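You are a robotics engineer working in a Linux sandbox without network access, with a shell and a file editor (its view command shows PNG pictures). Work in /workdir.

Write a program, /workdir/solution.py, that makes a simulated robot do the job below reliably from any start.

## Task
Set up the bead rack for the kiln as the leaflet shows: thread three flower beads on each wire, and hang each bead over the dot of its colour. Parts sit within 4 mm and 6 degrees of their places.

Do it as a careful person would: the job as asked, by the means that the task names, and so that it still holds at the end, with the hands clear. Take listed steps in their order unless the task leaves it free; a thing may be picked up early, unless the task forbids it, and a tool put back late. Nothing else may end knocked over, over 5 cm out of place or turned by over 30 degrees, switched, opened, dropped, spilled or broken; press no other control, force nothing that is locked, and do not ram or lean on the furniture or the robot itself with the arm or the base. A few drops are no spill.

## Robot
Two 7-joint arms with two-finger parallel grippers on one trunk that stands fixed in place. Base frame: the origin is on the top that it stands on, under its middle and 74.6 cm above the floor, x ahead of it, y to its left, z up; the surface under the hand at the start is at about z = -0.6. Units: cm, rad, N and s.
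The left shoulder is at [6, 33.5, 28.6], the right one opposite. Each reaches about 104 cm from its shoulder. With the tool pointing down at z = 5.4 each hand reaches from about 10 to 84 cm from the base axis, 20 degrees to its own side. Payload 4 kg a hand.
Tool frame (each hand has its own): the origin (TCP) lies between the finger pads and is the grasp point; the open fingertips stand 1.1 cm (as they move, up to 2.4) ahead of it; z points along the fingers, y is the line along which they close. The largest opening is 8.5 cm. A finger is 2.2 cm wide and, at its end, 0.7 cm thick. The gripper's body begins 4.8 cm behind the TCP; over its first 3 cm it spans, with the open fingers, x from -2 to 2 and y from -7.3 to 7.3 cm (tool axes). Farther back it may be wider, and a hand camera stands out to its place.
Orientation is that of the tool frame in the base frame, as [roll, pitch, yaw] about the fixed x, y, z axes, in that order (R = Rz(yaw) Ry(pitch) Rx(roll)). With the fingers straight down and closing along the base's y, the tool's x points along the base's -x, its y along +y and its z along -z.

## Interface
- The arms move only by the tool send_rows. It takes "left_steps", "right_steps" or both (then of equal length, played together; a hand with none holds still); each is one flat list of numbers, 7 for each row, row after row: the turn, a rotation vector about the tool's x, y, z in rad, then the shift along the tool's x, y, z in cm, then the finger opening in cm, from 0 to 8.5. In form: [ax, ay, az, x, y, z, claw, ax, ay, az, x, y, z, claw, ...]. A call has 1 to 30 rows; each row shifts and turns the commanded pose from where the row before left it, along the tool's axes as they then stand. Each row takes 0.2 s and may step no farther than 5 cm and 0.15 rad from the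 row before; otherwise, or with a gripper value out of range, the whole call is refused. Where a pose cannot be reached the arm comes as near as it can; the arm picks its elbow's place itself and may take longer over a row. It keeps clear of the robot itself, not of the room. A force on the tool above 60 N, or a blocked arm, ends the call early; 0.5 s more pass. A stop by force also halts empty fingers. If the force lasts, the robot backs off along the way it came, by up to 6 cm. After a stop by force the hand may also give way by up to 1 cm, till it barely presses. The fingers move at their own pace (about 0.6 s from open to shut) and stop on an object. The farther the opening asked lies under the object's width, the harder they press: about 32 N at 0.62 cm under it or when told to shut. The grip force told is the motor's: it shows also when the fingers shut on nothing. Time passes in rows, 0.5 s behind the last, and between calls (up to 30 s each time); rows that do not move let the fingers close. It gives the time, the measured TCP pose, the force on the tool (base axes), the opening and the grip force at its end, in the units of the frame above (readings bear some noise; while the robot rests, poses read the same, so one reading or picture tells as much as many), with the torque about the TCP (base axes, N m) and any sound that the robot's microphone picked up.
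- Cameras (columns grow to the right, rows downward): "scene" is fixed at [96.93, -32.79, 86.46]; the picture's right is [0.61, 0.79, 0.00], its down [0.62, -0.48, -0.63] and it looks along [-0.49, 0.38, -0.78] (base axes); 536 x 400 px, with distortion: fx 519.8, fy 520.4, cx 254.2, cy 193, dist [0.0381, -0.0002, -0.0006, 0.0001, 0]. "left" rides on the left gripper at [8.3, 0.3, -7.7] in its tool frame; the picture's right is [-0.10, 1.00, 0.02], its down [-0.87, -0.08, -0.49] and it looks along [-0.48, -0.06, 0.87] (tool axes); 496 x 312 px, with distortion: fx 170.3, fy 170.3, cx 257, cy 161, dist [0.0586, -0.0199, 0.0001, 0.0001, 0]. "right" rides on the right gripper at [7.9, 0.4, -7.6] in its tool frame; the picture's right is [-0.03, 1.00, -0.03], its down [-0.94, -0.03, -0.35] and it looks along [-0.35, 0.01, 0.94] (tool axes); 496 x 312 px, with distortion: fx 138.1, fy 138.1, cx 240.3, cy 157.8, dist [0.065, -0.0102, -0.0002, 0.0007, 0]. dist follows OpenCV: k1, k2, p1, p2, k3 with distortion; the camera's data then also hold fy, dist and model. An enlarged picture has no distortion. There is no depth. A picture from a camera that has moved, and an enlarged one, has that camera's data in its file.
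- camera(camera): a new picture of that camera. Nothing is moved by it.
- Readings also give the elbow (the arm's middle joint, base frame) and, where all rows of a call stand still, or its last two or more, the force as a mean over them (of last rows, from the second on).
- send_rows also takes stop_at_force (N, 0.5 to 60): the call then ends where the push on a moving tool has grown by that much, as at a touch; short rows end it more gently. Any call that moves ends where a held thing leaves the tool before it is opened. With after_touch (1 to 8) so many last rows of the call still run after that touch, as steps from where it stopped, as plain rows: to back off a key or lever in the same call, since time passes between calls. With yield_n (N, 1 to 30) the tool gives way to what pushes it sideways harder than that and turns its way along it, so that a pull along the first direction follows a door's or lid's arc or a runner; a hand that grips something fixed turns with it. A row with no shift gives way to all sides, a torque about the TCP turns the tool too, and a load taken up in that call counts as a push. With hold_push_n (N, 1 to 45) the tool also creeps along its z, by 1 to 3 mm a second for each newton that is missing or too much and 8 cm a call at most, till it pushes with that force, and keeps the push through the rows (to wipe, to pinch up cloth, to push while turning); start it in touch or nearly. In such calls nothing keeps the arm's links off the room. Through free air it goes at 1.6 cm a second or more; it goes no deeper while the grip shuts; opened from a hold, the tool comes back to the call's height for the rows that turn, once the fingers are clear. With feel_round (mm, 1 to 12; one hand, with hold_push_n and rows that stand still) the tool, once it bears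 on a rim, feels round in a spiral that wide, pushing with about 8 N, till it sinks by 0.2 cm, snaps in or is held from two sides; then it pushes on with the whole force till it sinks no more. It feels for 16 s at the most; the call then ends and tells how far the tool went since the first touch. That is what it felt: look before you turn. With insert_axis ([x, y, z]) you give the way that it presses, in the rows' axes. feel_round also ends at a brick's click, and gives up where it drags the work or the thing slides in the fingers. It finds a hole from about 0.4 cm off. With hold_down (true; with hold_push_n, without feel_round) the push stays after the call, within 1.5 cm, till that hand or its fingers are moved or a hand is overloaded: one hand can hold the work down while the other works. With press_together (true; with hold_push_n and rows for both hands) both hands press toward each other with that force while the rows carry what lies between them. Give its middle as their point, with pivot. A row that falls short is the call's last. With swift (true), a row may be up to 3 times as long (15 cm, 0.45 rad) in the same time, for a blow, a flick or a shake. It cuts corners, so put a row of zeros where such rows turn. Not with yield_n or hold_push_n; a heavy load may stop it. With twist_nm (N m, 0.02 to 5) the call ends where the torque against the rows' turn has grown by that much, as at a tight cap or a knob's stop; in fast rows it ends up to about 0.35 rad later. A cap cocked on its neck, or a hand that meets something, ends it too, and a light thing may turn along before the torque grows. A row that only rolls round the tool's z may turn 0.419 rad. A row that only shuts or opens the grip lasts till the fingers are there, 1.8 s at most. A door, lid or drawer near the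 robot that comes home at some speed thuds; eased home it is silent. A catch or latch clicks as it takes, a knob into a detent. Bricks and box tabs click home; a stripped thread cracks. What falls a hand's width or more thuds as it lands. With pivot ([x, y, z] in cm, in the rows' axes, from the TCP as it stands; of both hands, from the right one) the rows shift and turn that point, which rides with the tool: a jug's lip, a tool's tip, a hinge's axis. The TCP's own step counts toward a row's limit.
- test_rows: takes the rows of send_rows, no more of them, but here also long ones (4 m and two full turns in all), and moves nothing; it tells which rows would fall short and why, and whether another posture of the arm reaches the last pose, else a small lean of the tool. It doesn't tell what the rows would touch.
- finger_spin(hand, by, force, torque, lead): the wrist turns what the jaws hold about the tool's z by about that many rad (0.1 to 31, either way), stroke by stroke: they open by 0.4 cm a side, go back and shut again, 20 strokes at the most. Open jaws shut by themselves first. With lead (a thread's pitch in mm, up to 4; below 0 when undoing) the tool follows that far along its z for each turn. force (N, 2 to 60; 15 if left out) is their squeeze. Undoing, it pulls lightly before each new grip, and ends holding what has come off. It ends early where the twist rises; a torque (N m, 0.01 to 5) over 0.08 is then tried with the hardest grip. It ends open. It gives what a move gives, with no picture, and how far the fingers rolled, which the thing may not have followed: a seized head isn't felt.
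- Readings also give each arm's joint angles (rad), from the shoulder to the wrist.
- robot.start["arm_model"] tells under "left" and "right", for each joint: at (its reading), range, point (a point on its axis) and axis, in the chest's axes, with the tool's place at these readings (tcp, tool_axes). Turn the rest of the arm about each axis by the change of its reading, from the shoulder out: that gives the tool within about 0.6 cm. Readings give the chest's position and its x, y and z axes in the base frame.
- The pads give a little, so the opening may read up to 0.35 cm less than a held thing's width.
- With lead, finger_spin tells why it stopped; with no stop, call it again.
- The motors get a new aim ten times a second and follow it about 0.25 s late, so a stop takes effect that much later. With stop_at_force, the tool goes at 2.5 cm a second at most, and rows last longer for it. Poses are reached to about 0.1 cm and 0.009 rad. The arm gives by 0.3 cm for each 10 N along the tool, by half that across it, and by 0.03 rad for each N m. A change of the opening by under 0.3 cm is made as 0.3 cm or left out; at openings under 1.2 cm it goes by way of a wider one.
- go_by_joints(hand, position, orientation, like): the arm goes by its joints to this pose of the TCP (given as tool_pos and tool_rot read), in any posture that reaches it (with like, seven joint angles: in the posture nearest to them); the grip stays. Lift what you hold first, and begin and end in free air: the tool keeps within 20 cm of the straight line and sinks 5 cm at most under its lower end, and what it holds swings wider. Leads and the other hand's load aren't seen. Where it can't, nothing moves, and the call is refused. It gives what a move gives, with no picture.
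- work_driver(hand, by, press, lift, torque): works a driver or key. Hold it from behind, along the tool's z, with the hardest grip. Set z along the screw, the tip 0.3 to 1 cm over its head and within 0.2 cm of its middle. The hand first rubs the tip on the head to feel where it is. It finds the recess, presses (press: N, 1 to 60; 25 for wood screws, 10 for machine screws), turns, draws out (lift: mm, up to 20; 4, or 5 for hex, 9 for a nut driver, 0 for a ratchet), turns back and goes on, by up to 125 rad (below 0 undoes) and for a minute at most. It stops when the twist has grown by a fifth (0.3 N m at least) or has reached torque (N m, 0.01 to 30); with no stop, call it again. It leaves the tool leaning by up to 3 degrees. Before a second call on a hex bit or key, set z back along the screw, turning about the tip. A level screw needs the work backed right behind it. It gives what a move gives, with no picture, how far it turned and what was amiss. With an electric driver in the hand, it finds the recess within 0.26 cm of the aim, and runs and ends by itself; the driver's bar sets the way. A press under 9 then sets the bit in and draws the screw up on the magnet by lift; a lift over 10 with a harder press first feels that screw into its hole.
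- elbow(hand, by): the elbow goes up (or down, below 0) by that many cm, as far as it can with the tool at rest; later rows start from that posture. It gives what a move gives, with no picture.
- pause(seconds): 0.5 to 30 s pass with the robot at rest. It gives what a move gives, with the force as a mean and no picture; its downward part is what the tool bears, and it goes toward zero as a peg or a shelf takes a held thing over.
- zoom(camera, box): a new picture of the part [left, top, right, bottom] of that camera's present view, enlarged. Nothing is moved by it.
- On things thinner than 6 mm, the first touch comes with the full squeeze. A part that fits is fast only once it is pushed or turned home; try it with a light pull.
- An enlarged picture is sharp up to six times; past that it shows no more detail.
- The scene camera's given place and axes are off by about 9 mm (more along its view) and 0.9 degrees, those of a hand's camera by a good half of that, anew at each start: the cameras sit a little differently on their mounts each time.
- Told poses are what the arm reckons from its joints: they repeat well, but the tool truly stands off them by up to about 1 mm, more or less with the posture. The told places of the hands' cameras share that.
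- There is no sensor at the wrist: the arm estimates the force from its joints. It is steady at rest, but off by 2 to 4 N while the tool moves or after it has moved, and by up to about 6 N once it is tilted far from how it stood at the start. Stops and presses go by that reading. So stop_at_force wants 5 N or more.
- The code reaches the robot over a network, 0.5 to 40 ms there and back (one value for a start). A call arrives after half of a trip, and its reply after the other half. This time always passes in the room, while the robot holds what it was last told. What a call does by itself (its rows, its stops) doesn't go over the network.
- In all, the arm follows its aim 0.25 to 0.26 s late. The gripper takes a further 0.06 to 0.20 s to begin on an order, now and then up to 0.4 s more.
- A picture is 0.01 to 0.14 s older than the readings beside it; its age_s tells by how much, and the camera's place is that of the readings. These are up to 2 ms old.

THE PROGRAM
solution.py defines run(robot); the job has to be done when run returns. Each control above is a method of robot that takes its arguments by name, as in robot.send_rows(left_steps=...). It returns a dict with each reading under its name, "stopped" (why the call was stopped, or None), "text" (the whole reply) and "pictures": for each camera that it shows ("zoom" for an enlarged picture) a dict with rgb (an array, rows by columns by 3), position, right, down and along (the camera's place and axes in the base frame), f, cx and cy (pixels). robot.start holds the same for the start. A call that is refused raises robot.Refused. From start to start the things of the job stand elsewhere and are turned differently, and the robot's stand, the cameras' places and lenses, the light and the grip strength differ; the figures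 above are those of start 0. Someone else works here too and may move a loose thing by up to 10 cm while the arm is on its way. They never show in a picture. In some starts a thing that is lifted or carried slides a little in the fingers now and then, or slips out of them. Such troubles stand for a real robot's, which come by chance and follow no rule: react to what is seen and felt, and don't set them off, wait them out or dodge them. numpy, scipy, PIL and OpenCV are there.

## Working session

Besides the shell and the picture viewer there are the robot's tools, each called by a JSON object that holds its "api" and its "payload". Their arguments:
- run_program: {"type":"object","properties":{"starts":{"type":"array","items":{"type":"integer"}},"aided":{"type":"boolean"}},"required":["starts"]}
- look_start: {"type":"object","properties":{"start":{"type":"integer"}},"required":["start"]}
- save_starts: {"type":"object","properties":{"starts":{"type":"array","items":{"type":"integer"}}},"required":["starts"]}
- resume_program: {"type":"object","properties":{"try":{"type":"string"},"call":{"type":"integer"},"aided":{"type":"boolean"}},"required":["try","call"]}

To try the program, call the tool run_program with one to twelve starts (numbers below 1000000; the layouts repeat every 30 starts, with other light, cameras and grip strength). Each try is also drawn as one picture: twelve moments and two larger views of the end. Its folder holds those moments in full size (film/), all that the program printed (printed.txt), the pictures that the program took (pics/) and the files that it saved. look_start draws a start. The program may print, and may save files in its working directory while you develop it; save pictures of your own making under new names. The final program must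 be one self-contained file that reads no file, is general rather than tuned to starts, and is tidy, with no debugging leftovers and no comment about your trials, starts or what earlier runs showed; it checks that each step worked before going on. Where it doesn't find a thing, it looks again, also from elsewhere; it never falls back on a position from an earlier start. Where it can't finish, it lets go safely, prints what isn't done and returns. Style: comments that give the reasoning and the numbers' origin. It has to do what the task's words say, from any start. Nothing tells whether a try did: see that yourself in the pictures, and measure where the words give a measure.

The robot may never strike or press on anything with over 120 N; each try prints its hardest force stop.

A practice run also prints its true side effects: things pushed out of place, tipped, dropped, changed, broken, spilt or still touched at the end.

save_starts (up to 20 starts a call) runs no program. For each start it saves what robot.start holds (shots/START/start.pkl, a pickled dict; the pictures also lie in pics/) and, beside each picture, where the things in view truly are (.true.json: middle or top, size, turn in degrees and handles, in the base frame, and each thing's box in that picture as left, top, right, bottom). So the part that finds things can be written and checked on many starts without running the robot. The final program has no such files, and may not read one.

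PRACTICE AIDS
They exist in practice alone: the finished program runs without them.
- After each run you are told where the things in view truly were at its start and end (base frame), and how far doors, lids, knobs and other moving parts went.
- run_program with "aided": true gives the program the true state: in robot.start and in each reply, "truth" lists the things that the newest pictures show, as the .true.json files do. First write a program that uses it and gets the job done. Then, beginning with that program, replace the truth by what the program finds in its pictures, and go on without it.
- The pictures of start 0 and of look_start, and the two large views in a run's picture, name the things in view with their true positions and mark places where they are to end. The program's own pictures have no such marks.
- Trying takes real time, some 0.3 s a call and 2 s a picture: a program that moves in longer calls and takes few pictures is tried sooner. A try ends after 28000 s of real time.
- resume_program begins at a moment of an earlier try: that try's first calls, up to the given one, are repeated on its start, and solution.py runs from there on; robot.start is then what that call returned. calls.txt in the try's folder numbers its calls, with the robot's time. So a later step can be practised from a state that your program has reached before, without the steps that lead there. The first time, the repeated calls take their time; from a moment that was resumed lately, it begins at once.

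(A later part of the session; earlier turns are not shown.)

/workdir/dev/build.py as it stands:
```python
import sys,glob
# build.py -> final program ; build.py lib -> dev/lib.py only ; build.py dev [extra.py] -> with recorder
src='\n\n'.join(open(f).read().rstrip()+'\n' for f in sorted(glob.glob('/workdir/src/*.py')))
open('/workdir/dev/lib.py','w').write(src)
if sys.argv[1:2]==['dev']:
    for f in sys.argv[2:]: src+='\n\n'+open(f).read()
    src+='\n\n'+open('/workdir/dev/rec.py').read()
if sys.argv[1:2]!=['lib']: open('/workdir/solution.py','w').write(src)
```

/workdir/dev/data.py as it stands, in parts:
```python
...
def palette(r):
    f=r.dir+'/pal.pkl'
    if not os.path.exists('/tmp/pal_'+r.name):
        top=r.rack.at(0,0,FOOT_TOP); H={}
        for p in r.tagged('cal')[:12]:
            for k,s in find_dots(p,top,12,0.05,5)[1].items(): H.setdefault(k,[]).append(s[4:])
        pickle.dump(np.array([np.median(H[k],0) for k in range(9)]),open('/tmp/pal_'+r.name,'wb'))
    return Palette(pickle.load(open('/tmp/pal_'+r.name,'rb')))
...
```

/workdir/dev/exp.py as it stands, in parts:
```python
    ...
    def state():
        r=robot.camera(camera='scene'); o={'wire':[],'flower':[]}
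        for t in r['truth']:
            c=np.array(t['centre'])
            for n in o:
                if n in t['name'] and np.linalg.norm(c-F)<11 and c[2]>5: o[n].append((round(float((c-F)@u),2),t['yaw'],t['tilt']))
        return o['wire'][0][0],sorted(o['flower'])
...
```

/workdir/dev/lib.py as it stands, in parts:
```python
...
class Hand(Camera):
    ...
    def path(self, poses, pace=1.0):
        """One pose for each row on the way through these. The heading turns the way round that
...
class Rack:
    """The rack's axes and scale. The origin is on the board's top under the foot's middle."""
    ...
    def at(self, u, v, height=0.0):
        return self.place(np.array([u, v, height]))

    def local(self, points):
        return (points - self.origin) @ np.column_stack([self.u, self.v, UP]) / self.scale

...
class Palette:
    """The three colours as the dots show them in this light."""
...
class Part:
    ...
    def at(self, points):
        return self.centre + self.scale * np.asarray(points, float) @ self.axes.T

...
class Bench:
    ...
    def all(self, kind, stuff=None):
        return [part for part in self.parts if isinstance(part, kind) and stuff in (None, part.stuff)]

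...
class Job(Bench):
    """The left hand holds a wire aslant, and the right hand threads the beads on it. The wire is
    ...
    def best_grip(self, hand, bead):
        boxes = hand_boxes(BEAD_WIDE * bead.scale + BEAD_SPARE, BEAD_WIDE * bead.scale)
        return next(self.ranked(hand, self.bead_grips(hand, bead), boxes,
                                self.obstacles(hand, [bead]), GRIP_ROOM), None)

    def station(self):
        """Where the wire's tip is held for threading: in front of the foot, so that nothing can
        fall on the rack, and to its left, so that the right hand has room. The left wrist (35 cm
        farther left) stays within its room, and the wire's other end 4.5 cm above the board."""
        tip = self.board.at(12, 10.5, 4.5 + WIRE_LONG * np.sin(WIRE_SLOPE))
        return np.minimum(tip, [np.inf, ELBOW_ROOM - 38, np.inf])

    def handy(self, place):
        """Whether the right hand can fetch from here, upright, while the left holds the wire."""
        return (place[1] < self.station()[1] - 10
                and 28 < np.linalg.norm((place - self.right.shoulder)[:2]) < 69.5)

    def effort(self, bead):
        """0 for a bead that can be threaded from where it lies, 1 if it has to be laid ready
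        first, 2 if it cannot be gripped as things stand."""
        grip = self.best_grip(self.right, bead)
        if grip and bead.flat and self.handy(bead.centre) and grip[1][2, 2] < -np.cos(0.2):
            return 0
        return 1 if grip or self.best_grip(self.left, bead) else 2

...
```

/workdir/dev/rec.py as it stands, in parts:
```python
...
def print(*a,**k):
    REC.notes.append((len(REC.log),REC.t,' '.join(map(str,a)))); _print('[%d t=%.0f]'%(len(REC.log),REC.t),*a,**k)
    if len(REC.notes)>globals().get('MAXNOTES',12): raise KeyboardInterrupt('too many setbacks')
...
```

```bash
cd /workdir && cat dev/rec.py dev/resume.py dev/opt.py dev/ed.py; cat dev/fake.py
```

```text
import pickle, time, traceback, sys as _sys
class Rec:
    def __init__(s,robot):
        s._r=robot; s.start=robot.start; s.Refused=robot.Refused; s.log=[]; s.tag=''; s.t=0; s.fits=[]; s.notes=[]
    def __getattr__(s,name):
        f=getattr(s._r,name)
        def call(**kw):
            if s.t>LIMIT: raise KeyboardInterrupt('dev time limit')
            t0=time.time(); r=f(**kw); e={k:v for k,v in r.items() if k not in('pictures',)}
            if name=='zoom':
                e['pic']={k:v for k,v in r['pictures']['zoom'].items() if k!='rgb'}
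                e['corr']=_sys._getframe(1).f_locals['self'].correction.copy() if 'self' in _sys._getframe(1).f_locals else None
            e['real']=time.time()-t0; e['call']=name; e['kw']=kw; e['tag']=s.tag; e['stack']=_stack(); s.t=r.get('time',s.t); e['t']=s.t
            J=globals().get('JOB')
            if J and J.palette and name!='test_rows': e['state']=dict(parts=[_pk(p) for p in J.parts],rack=(J.rack.origin,J.rack.angle,J.rack.scale),trouble=J.trouble,hands=[([_pk(p) for p in h.load],h.load_width,h.asked) for h in(J.left,J.right)])
            s.log.append(e)
            return r
        return call
def _stack():
    st=[x.name for x in traceback.extract_stack()[:-2]]
    return st[len(st)-st[::-1].index('run'):]
LIMIT=globals().get('LIMIT',2500)
_pi=Picture.__init__
def _init(s,*a): _pi(s,*a); s.i=len(REC.log)
Picture.__init__=_init
_fit=Part.fitted
def _pk(p): return (type(p).__name__,p.stuff,p.scale,p.centre.copy(),p.axes.copy(),p.match)
def _fitted(s,pics,pal,shifts,turns=()):
    f=_fit(s,pics,pal,shifts,turns); REC.fits.append(dict(i=len(REC.log),t=REC.t,pics=[p.i for p in pics],a=_pk(s),b=_pk(f),shifts=shifts,turns=turns,stack=_stack())); return f
Part.fitted=_fitted
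_ji=Job.__init__
def _jinit(s,r):
    global JOB
    _ji(s,r); JOB=s
Job.__init__=_jinit
_print=print
def print(*a,**k):
    REC.notes.append((len(REC.log),REC.t,' '.join(map(str,a)))); _print('[%d t=%.0f]'%(len(REC.log),REC.t),*a,**k)
    if len(REC.notes)>globals().get('MAXNOTES',12): raise KeyboardInterrupt('too many setbacks')
_run=run
def run(robot):
    global REC
    REC=rec=Rec(robot); t=time.time()
    try: _run(rec)
    except KeyboardInterrupt as e: _print(e)
    except Exception: _print(''.join(traceback.format_exc().splitlines(True)[-7:]))
    finally:
        st=dict(robot.start); st['pictures']={c:dict(p,rgb=np.zeros_like(p['rgb'][:,:,:1])) for c,p in st.get('pictures',{}).items()}
        J=JOB; ex=dict(offset=globals().get('OFFSET',0),corr={c.name:c.correction for c in(J.left,J.right,J.scene)},fits=rec.fits,notes=rec.notes,parts=[_pk(p) for p in J.parts],pal=J.palette and J.palette.__dict__)
        if J.rack: ex['rack']=(J.rack.origin,J.rack.angle,J.rack.scale); ex['board']=(J.board.origin,J.board.angle,J.board.scale)
        try: ex['end']=robot.camera(camera='scene').get('truth')
        except Exception: pass
        pickle.dump({'start':st,'log':rec.log,'extra':ex},open('log.pkl','wb'))
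        _print('real %.0f s cpu %.0f s'%(time.time()-t,time.process_time()))
# resume.py RUN CALL [extra.py...] : dev build that takes up the state of that run at that call
import sys,pickle,os
P=pickle.load(open('/workdir/runs/%s/log.pkl'%sys.argv[1],'rb')); X=P['extra']; k=int(sys.argv[2])-X.get('offset',0)
S=dict({k:X[k] for k in('corr','pal','rack','board','parts')},trouble=None,hands=[]); S.update(P['log'][k-1].get('state',{}))
open('/tmp/resume_part.py','w').write("""
import pickle
OFFSET=%s
_S=pickle.loads(%r)
def _survey(s):
    up=lambda L:[globals()[p[0]](*p[1:5]) for p in L]
    s.rack,s.board=Rack(*_S['rack']),Rack(*_S['board']); s.palette=Palette.__new__(Palette); s.palette.__dict__=_S['pal']; s.parts=up(_S['parts'])
    for c in(s.left,s.right,s.scene): c.correction=_S['corr'][c.name]
    for h,(l,w,a) in zip((s.left,s.right),_S['hands']): h.load,h.load_width,h.asked=up(l),w,a
    s.trouble=s.rack.origin if _S['trouble'] is None else _S['trouble']
    if globals().get('AFTER'): AFTER(s)
    else: s.recover()
Job.survey=_survey
_ci=Camera.__init__
def _cinit(s,robot,name):
    if name not in robot.start.setdefault('pictures',{}): robot.start['pictures'][name]=robot.camera(camera=name)['pictures'][name]
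    robot.start.setdefault('arm_model',_AM); _ci(s,robot,name)
Camera.__init__=_cinit
_AM=pickle.loads(%r)
"""%(sys.argv[2],pickle.dumps(S),pickle.dumps(P['start']['arm_model'])))
os.system('cd /workdir && python3 dev/build.py dev dev/opt.py /tmp/resume_part.py '+' '.join(sys.argv[3:]))
MAXNOTES=4; LIMIT=1300
def sub(f,*prs):
    import glob
    f=glob.glob('/workdir/src/'+f+'*')[0]; s=open(f).read()
    for a,b in zip(prs[::2],prs[1::2]):
        if isinstance(a,tuple):
            assert s.count(a[0])==1,(s.count(a[0]),a[0]); i=s.index(a[0]); j=s.index(a[1],i+1) if a[1] else len(s); s=s[:i]+b+s[j:]; continue
        assert s.count(a)==1,(s.count(a),a)
        s=s.replace(a,b)
    open(f,'w').write(s)
"""Kinematic stand-in: checks planning on saved layouts. fake.py [-v] [-s SEED] [-p SLIPPROB] starts..."""
import sys,os,pickle,time,traceback
os.environ['OMP_NUM_THREADS']='1'; os.environ['OPENBLAS_NUM_THREADS']='1'
sys.path.insert(0,'/workdir/dev'); os.chdir('/workdir')
import lib
from lib import *
from lay import things
np.set_printoptions(precision=2,suppress=True,linewidth=200)
V='-v' in sys.argv
def stack():
    st=[x.name for x in traceback.extract_stack()[:-2]]
    return '>'.join(x for x in st[len(st)-st[::-1].index('run'):] if x not in('persist','send','make_row','string_row','follow','send_rows'))
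def full(i):
    import glob
    for d in sorted(glob.glob(f'runs/0[1-9]*_start{i}/log.pkl'))[::-1]:
        L=pickle.load(open(d,'rb')); T=things(i)
        if L['start'].get('time',0)>1: continue
        for e in L['log'][:50]:
            for t in e.get('truth',[]):
                if 'centre' in t and not any(t['name']==o['name'] and np.linalg.norm(np.subtract(t['centre'],o['centre']))<1 for o in T): T.append(t)
        if any('foot' in t['name'] for t in T): return T
class Fake:
    class Refused(Exception): pass
    def __init__(s,i,seed=0,slip=0):
        s.i=i; s.rng=np.random.default_rng(seed*100+i); s.slip=slip
        s.start=pickle.load(open(f'shots/{i}/start.pkl','rb')); s.R={k:v for k,v in s.start.items() if k!='pictures'}
        s.H={n:Hand(s,n,s.R) for n in('left','right')}; s.t=0; s.n=0; s.warn={}; s.near=(99,'')
        T=things(i); T=full(i) or T; foot=sorted([t for t in T if 'rack' in t['name'] and 'leaf' not in t['name']],key=lambda t:t['size'][0])[0]; bd='board' in foot['name']; sc=foot['size'][0]/(84 if bd else 21)
        s.rack=Rack([*foot['centre'][:2],foot['foot_top_z'][0]],np.radians(foot['yaw']),sc); s.P=[]; s.cups=[]
        if bd: s.rack.origin=s.rack.at(0,-2.5,1.2)
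        cols=list(s.rng.permutation(COLOURS*3))
        for t in T:
            c=np.array(t['centre'],float); a=np.radians(t['yaw'])
            if 'plate' in t['name']: s.P.append(Plate('wood',sc,c,frame(level(a+np.pi/2))))
            elif 'wire' in t['name']: s.P.append(Wire('steel',sc,c,frame(level(a))))
            elif 'flower' in t['name']:
                l=s.rack.local(c)[:2]-BOARD_MIDDLE; k=np.argmax(abs(l)-BOARD_HALF); out=np.sign(l[k])*[s.rack.u,s.rack.v][k]; tl=np.radians(t['tilt'])
                if t['foot_top_z'][1]-t['foot_top_z'][0]>2.5: tl=np.pi/2-tl if tl<0.6 else tl
                s.P.append(Bead(str(cols.pop()),sc,c,frame(np.cos(tl)*UP+np.sin(tl)*out)))
            elif 'rack' not in t['name'] and 'leaf' not in t['name']:
                s.cups.append(c+block(*[(-x/2,x/2) for x in t['size']],step=1)@turn(a*UP).T*[.85,.85,1])
        for g in(-8,-4,0):
            c=s.rack.at(27,g,1.75)
            if not any(isinstance(p,Wire) and np.linalg.norm(p.centre-c)<2 for p in s.P): s.P.append(Wire('steel',sc,c,frame(-s.rack.u))); s.note('made wire')
        for u in(-14,-26,-20):
            c=s.rack.at(u,-4,3.3); pl=[p for p in s.P if isinstance(p,Plate)]
            if len(pl)<2 and all(np.linalg.norm(p.centre-c)>6 for p in pl): s.P.append(Plate('wood',sc,c,frame(s.rack.v))); s.note('made plate')
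        while cols: s.P.append(Bead(str(cols.pop()),sc,s.rack.at(-12+6*len(cols),14.5,.7),frame(UP)))
        for p in s.P: p.by=None; p.on=None
    def note(s,k): s.warn[k]=s.warn.get(k,0)+1
    def ik(s,h,q,pos,axes):
        lo,hi=h.model['range'].T
        for _ in range(4):
            tcp,ta,pts,ja=h.links(q); J=np.hstack([np.cross(ja,tcp-pts)/100,ja]).T; m=np.r_[(pos-tcp)/100,rotation(axes@ta.T)]
            if np.linalg.norm(m)<3e-4: break
            q=np.clip(q+J.T@np.linalg.solve(J@J.T+1e-5*np.eye(6),m),lo,hi)
        return q,np.linalg.norm(m)<0.01,pts
    def put(s,h,pos,axes,q):
        s.R[h.name+'_tool_pos']=pos; s.R[h.name+'_tool_rot']=Rotation.from_matrix(axes).as_euler('xyz'); s.R[h.name+'_joint angles']=q
        for p in s.P:
            if p.by is h: p.centre=pos+axes@p.loc[0]; p.axes=axes@p.loc[1]
        for w in s.P:
            if isinstance(w,Wire) and w.by is h and abs(w.axis[2])>.6:
                sg=np.sign(w.axis[2]); g=(pos-w.centre)@w.axis; k=0
                for p in sorted([b for b in s.P if b.on is w],key=lambda b:sg*b.x):
                    if sg*(p.x-g)>0: p.x=g+sg*(1.1+(k+.5)*1.4*p.scale); k+=1
                    else:
                        e=w.at([-sg*10,0,0]); s.note('shed h%.0f'%(e[2]-s.floor(e))); p.on=None; p.axes=frame(UP); p.centre=e+sg*unit(w.axis*[1,1,0])*3.0*sum(b.on is w for b in s.P); p.centre[2]=s.floor(p.centre)+.7*p.scale
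        for p in s.P:
            if p.on and not p.by: p.centre=p.on.centre+p.x*p.on.axis-0.2*UP; p.axes=p.on.axes
    def reply(s,text='',stopped=None): s.n+=1; return dict(s.R,text=text,stopped=stopped,time=s.t)
    def test_rows(s,**kw): return s.send_rows(test=True,**kw)
    def send_rows(s,test=False,stop_at_force=None,**kw):
        if s.t>4000: raise KeyboardInterrupt
        n='left' if 'left_steps' in kw else 'right'; h=s.H[n]; o=s.H['left' if n=='right' else 'right']; pos,axes,q=h.pos,h.axes,h.joints; stopped=None; text=''
        rows=np.reshape(kw[n+'_steps'],(-1,7)); assert len(rows)<=30
        for r in rows:
            if not test: assert np.linalg.norm(r[:3])<=.15 and np.linalg.norm(r[3:6])<=5,r
            pos=pos+axes@r[3:6]; axes=axes@turn(r[:3]); q,ok,pts=s.ik(h,q,pos,axes)
            if not ok: text='would fall short' if test else 'out of reach'; break
            if test: continue
            if kw.get('hold_push_n'): min(s.P,key=lambda p:np.linalg.norm(p.centre+2*UP-h.pos)).centre+=pos-h.pos
            if stop_at_force and 'drag' in stack() and any(np.linalg.norm((p.centre-pos)[:2])<1.5 and p.body()[:,2].max()>pos[2]-2.37 for p in s.P): stopped='force'; break
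            s.t+=0.2; s.put(h,pos,axes,q); s.fingers(h,r[6]); held=[p for p in s.P if p.by is h]
            B=hand_boxes(h.opening,h.opening)
            def gap(P):
                l=((P-pos)@axes)[:,None]; return np.maximum(B[:,0]-l,l-B[:,1]).max(2).min()
            for p in s.P:
                if p.by is not h and not(p.by and isinstance(p,Wire) and 'thread' in stack()) and not(p.on and p.on.by is h) and np.linalg.norm(p.centre-pos)<22 and gap(p.body())<-0.12: s.note('hit %s %s'%(p.name,stack()))
            for c in s.cups:
                if np.linalg.norm(c.mean(0)-pos)<25 and gap(c)<0.5: s.note('CUP '+stack())
            if np.linalg.norm(o.pos-pos)<40:
                g=gap(o.pos+np.vstack([block(*b.T,step=2.5) for b in hand_boxes(o.opening,o.opening)])@o.axes.T)
                if g<s.near[0]: s.near=(float(round(g,1)),stack(),round(s.t))
            if abs(pts[:,1]).max()>56: s.note('wide '+stack())
            if held and stop_at_force and isinstance(held[0],Plate) and abs(s.rack.local(held[0].centre)[0])<10 and s.rack.local(held[0].centre)[2]<FOOT_TOP+3.3: stopped='force'; break
            if held and not held[0].on and s.rack.local(held[0].centre)[2]>6 and s.rng.random()<s.slip:
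                s.drop(held[0]); s.R[n+'_opening']=r[6]; stopped='the held thing left the tool'; s.note('slip '+held[0].name); break
        if not test:
            s.t+=.5
            if V: _print('%.0f'%s.t,n[0],stack(),len(rows),h.pos,'o%.1f'%h.opening,h.joints,text)
        return s.reply(text,stopped)
    def floor(s,c): return Bench.floor(type('B',(),dict(board=s.rack,rack=s.rack)),c)
    def drop(s,p):
        c0=p.centre.copy(); l=s.rack.local(c0)
        if isinstance(p,Wire) and l[2]<10 and abs(l[0])<1.5 and abs(l[1])<6 and abs(wrap(l[1],5))<.7: p.by=None; p.centre=s.rack.at(l[0],l[1]-wrap(l[1],5),WIRE_HUNG); return
        if isinstance(p,Bead) and any(isinstance(w,Wire) and w.carries(p) for w in s.P): return s.fingers(p.by,5)
        for k in range(200):
            p.centre=c0.copy(); s.drop1(p,1.5+.06*k); B=p.body()
            if np.ptp(s.floor(B))==0 and KDTree(np.vstack([q.body() for q in s.P if q is not p and q.on is not p and not q.by])[:,:2]).query(B[:,:2])[0].min()>.4 and s.rack.local(p.centre)[1]>-11: break
    def drop1(s,p,sg):
        p.by=None; c=p.centre+s.rng.normal(size=3)*sg; sc=p.scale; a=s.rng.uniform(0,7)
        if isinstance(p,Bead): p.on=None; p.axes=frame(UP); c[2]=s.floor(c)+.7*sc
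        if isinstance(p,Plate): p.__class__=FallenPlate; p.axes=frame(level(bearing(p.axis)+s.rng.normal()*.3+s.rng.choice([0,np.pi]))); p.centre=c; c[2]=s.floor(p.body()).max()+.7*sc
        if isinstance(p,Wire):
            p.axes=frame(level(bearing(p.axis)+s.rng.normal()*.3)); p.centre=c; c[2]=s.floor(p.body()).max()+(1.2 if any(b.on is p for b in s.P) else .19)*sc
        p.centre=c
    def fingers(s,h,ask):
        held=[p for p in s.P if p.by is h]; key=h.name+'_opening'
        if held and ask<=h.opening: return
        if held:
            p=held[0]; p.by=None
            if getattr(p,'also',None) not in(None,h): p.by=p.also; p.axes=frame(p.axis,p.axes[:,1]); p.__class__=Plate; p.loc=(p.centre-p.by.pos)@p.by.axes,p.by.axes.T@p.axes; p.also=None
            elif isinstance(p,Bead):
                w=[w for w in s.P if isinstance(w,Wire) and w.carries(p)]
                if w:
                    w=w[0]; p.x=w.along(p)
                    if w.by: sg=np.sign(w.axis[2]); p.x=(w.by.pos-w.centre)@w.axis+sg*(1.1+(sum(b.on is w for b in s.P)+.5)*1.4*p.scale)
                    p.on=w
                else: p.axes=frame(UP); p.centre[2]=s.floor(p.centre)+.7*p.scale
        elif ask<h.opening-.05:
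            for p in s.P:
                l=(p.body()-h.pos)@h.axes; k=(abs(l[:,0])<1.15)&(l[:,2]<fingertip(1))&(l[:,2]>-2)&(abs(l[:,1])<h.opening/2+.1)
                if k.sum()>3 and ask<np.ptp(l[k,1])+.05:
                    ask={Bead:2.8*p.scale,Wire:.36}.get(type(p),np.ptp(l[k,1]))
                    if p.by: p.also=h
                    else: p.by=h; p.loc=(p.centre-h.pos)@h.axes,h.axes.T@p.axes
                    break
        s.R[key]=ask
    def go_by_joints(s,hand,position,orientation,like):
        h=s.H[hand]; q=np.array(like); p0,a0,_,_=h.links(q); pos,axes=np.array(position),Rotation.from_euler('xyz',orientation).as_matrix()
        for k in np.linspace(0,1,20): q,ok,_=s.ik(h,q,p0+k*(pos-p0),turn(k*rotation(axes@a0.T))@a0)
        s.put(h,pos,axes,q); s.t+=3; return s.reply()
    def elbow(s,hand,by):
        h=s.H[hand]; q=h.joints
        for _ in range(4): q=h.nearer(q,h.pos,h.axes,True)[0]
        s.put(h,h.pos,h.axes,q); s.t+=1.2; return s.reply()
    def zoom(s,camera,box):
        L=s.start['pictures'][camera]; eye,ax=s.H[camera].told() if camera in s.H else told_pose(L); k=L['rgb'].shape[1]/(box[2]-box[0])/8
        return dict(s.reply(),pictures=dict(zoom=dict(rgb=L['rgb'][::8,::8],position=eye,right=ax[:,0],down=ax[:,1],along=ax[:,2],f=L['f']*k,cx=(L['cx']-box[0])*k,cy=(L['cy']-box[1])*k)))
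def fitted(g,pics,pal,shifts,turns=()):
    S=np.reshape(shifts,(-1,3)); best=g.posed(g.centre); d0=9e9
    for p in F.P:
        if type(p) is FallenPlate and p.by and type(g) is Plate: p=Plate('wood',p.scale,p.centre,frame(p.axis,p.axes[:,1]))
        if (type(g) is type(p) or not isinstance(g,Plate)) and p.stuff==g.stuff and all(q.shows(p.body()).mean()>.2 for q in pics):
            d=p.centre-g.centre; k=np.clip(np.linalg.lstsq(S.T,d,rcond=None)[0],-1,1)
            if np.linalg.norm(k@S-d)<.5 and (type(g) is not ThreadedBead or p.on) and np.linalg.norm(d)<d0:
                d0=np.linalg.norm(d); ax=p.axis*np.sign(p.axis@g.axis+1e-9); A=turn(swing(g.axis,ax))@g.axes if len(turns) else g.axes
                if isinstance(p,Plate):
                    if p.axes[:,2]@g.axes[:,2]<.5: continue
                    A=frame(ax,p.axes[:,2])
                best=g.posed(g.centre+k@S,A); best.match=.9-np.linalg.norm(k@S-d)
    return best
def spotter(cls):
    def f(pics,pal,board,rack): return [p.posed(p.centre+[.2,.1,0]) for p in F.P if isinstance(p,cls) and not p.by and F.rack.local(p.centre)[2]<(6 if cls is Plate else 4) and any(q.shows(p.body()).all() for q in pics)]
    return f
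def calibrate(s):
    s.board=s.rack=F.rack; s.palette=type('P',(),dict(pattern=[['pink','yellow','blue'],['yellow','blue','pink'],['blue','pink','yellow']])); s.park(s.left); s.park(s.right)
    global JOB; JOB=s
Part.fitted=fitted; Bench.calibrate=calibrate; Bench.check_foot=lambda s,*a:None
lib.spot_beads,lib.spot_plates,lib.spot_wires=map(spotter,(Bead,Plate,Wire))
_print=print
def say(*a):
    m=' '.join(a); F.said.append(m)
    if 'Setback' in m:
        tb=[x.name for x in traceback.extract_tb(sys.exc_info()[2])]; F.said[-1]=m[9:].replace('a part slipped out of the ','slip ').replace(' to where it is needed','')[:40]+'@'+'>'.join([x for x in tb[2:] if x not in('string_row','follow','send','approach')])
    if V: _print('***',F.said[-1])
    if len(F.said)>MAXN: raise KeyboardInterrupt
lib.print=say; MAXN=3
def one(i,seed=0,slip=0):
    global F
    F=Fake(i,seed,slip); F.said=[]; t=time.process_time()
    try: lib.run(F)
    except KeyboardInterrupt: pass
    except Exception: F.said.append(''.join(traceback.format_exc().splitlines(True)[-6:]))
    said=[]
    for m in F.said:
        if m not in said: said.append(m)
    return '%d t=%.0f cpu=%.0f near=%s %s %s'%(i,F.t,time.process_time()-t,F.near if F.near[0]<2.5 else F.near[0],' | '.join(said).replace('The rack is set up.','OK'),F.warn or '')
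if __name__=='__main__':
    A=[a for a in sys.argv[1:] if a!='-v']; o={}
    while A and A[0] in('-s','-p','-n'): o[A[0]]=float(A[1]); A=A[2:]
    MAXN=o.get('-n',3); S=[(int(a),int(o.get('-s',0)),o.get('-p',0)) for a in (A or range(30))]
    if len(S)==1: _print(one(*S[0]))
    else:
        from multiprocessing import Pool
        with Pool(2) as P:
            for r in [P.apply_async(one,a) for a in S]: _print(r.get(),flush=True)
```

```bash
cd /workdir && cat > dev/state.py <<'EOF'
# state.py: job(RUN, CALL) -> a Job in the state of that call (no robot)
import sys,pickle,os
sys.path.insert(0,'/workdir/dev'); os.chdir('/workdir')
import lib
from lib import *
np.set_printoptions(precision=2,suppress=True,linewidth=200)
class R:
    class Refused(Exception): pass
def job(run,k):
    P=pickle.load(open('runs/%s/log.pkl'%run,'rb')); X=P['extra']; r=R(); r.start=P['start']; J=Job(r); k-=X.get('offset',0)
    S=[e['state'] for e in P['log'][:k] if 'state' in e][-1]
    for e in P['log'][:k]: J.left.readings.update({a:b for a,b in e.items() if a.startswith(('left_','right_'))})
    up=lambda L:[getattr(lib,p[0])(*p[1:5]) for p in L]
    J.rack,J.board=Rack(*S['rack']),Rack(*X['board']); J.palette=Palette.__new__(Palette); J.palette.__dict__=X['pal']; J.parts=up(S['parts']); J.trouble=S['trouble']
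    for c in(J.left,J.right,J.scene): c.correction=X['corr'][c.name]
    for h,(l,w,a) in zip((J.left,J.right),S['hands']): h.load,h.load_width,h.asked=up(l),w,a
    return J
EOF
python3 dev/build.py lib; python3 - <<'EOF'
import sys; sys.path.insert(0,'/workdir/dev')
from state import *
J=job('019_start7',256)
print('station',J.station(),J.right.shoulder)
for b in J.all(Bead):
    g=J.best_grip(J.right,b)
    print(b.stuff,b.centre,J.board.local(b.centre),J.handy(b.centre),J.effort(b),b.flat,g and g[1][2,2], np.linalg.norm((b.centre-J.right.shoulder)[:2]))
# map of handy spots
for v in range(13,-6,-3):
    print(v,''.join('H' if J.handy(J.board.at(u,v)) else '.' for u in range(37,-33,-3)))
EOF
```

```text
station [56.52  0.18 21.63] [  5.99 -33.    28.6 ]
pink [51.24 -9.51  1.03] [ 1.21 13.91  0.7 ] False 1 True -1.0 50.981108776676706
pink [ 10.42 -15.41   1.03] [-33.14 -10.72   0.7 ] False 1 True None 18.14007170520287
pink [ 19.81 -29.21   1.03] [-36.     6.14   0.7 ] False 1 True -0.8775825618903728 14.334286242898276
blue [  9.07 -19.66   1.03] [-37.16  -8.55   0.7 ] False 1 True None 13.693134928798024
yellow [ 25.79 -31.78   1.03] [-33.42  12.29   0.7 ] False 1 True -0.955336489125606 19.83500537386484
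yellow [72.71  5.26  0.51] [27.57 18.26  0.17] False 2 False None 76.91169275663128
blue [ 35.74 -19.13   1.03] [-17.07  10.01   0.7 ] True 1 True -0.8775825618903728 32.82602859650102
blue [ 29.49 -16.84   1.03] [-20.07   3.88   0.7 ] True 1 True None 28.514933796436363
yellow [ 27.69 -10.64   1.03] [-16.99  -1.98   0.7 ] True 1 True None 31.156090644133325
13 .............HHHHHHHH...
10 ..............HHHHHH....
7 ...............HHHHH....
4 ................HHHH....
1 .................HHH....
-2 ..................HH....
-5 ...................H....
```

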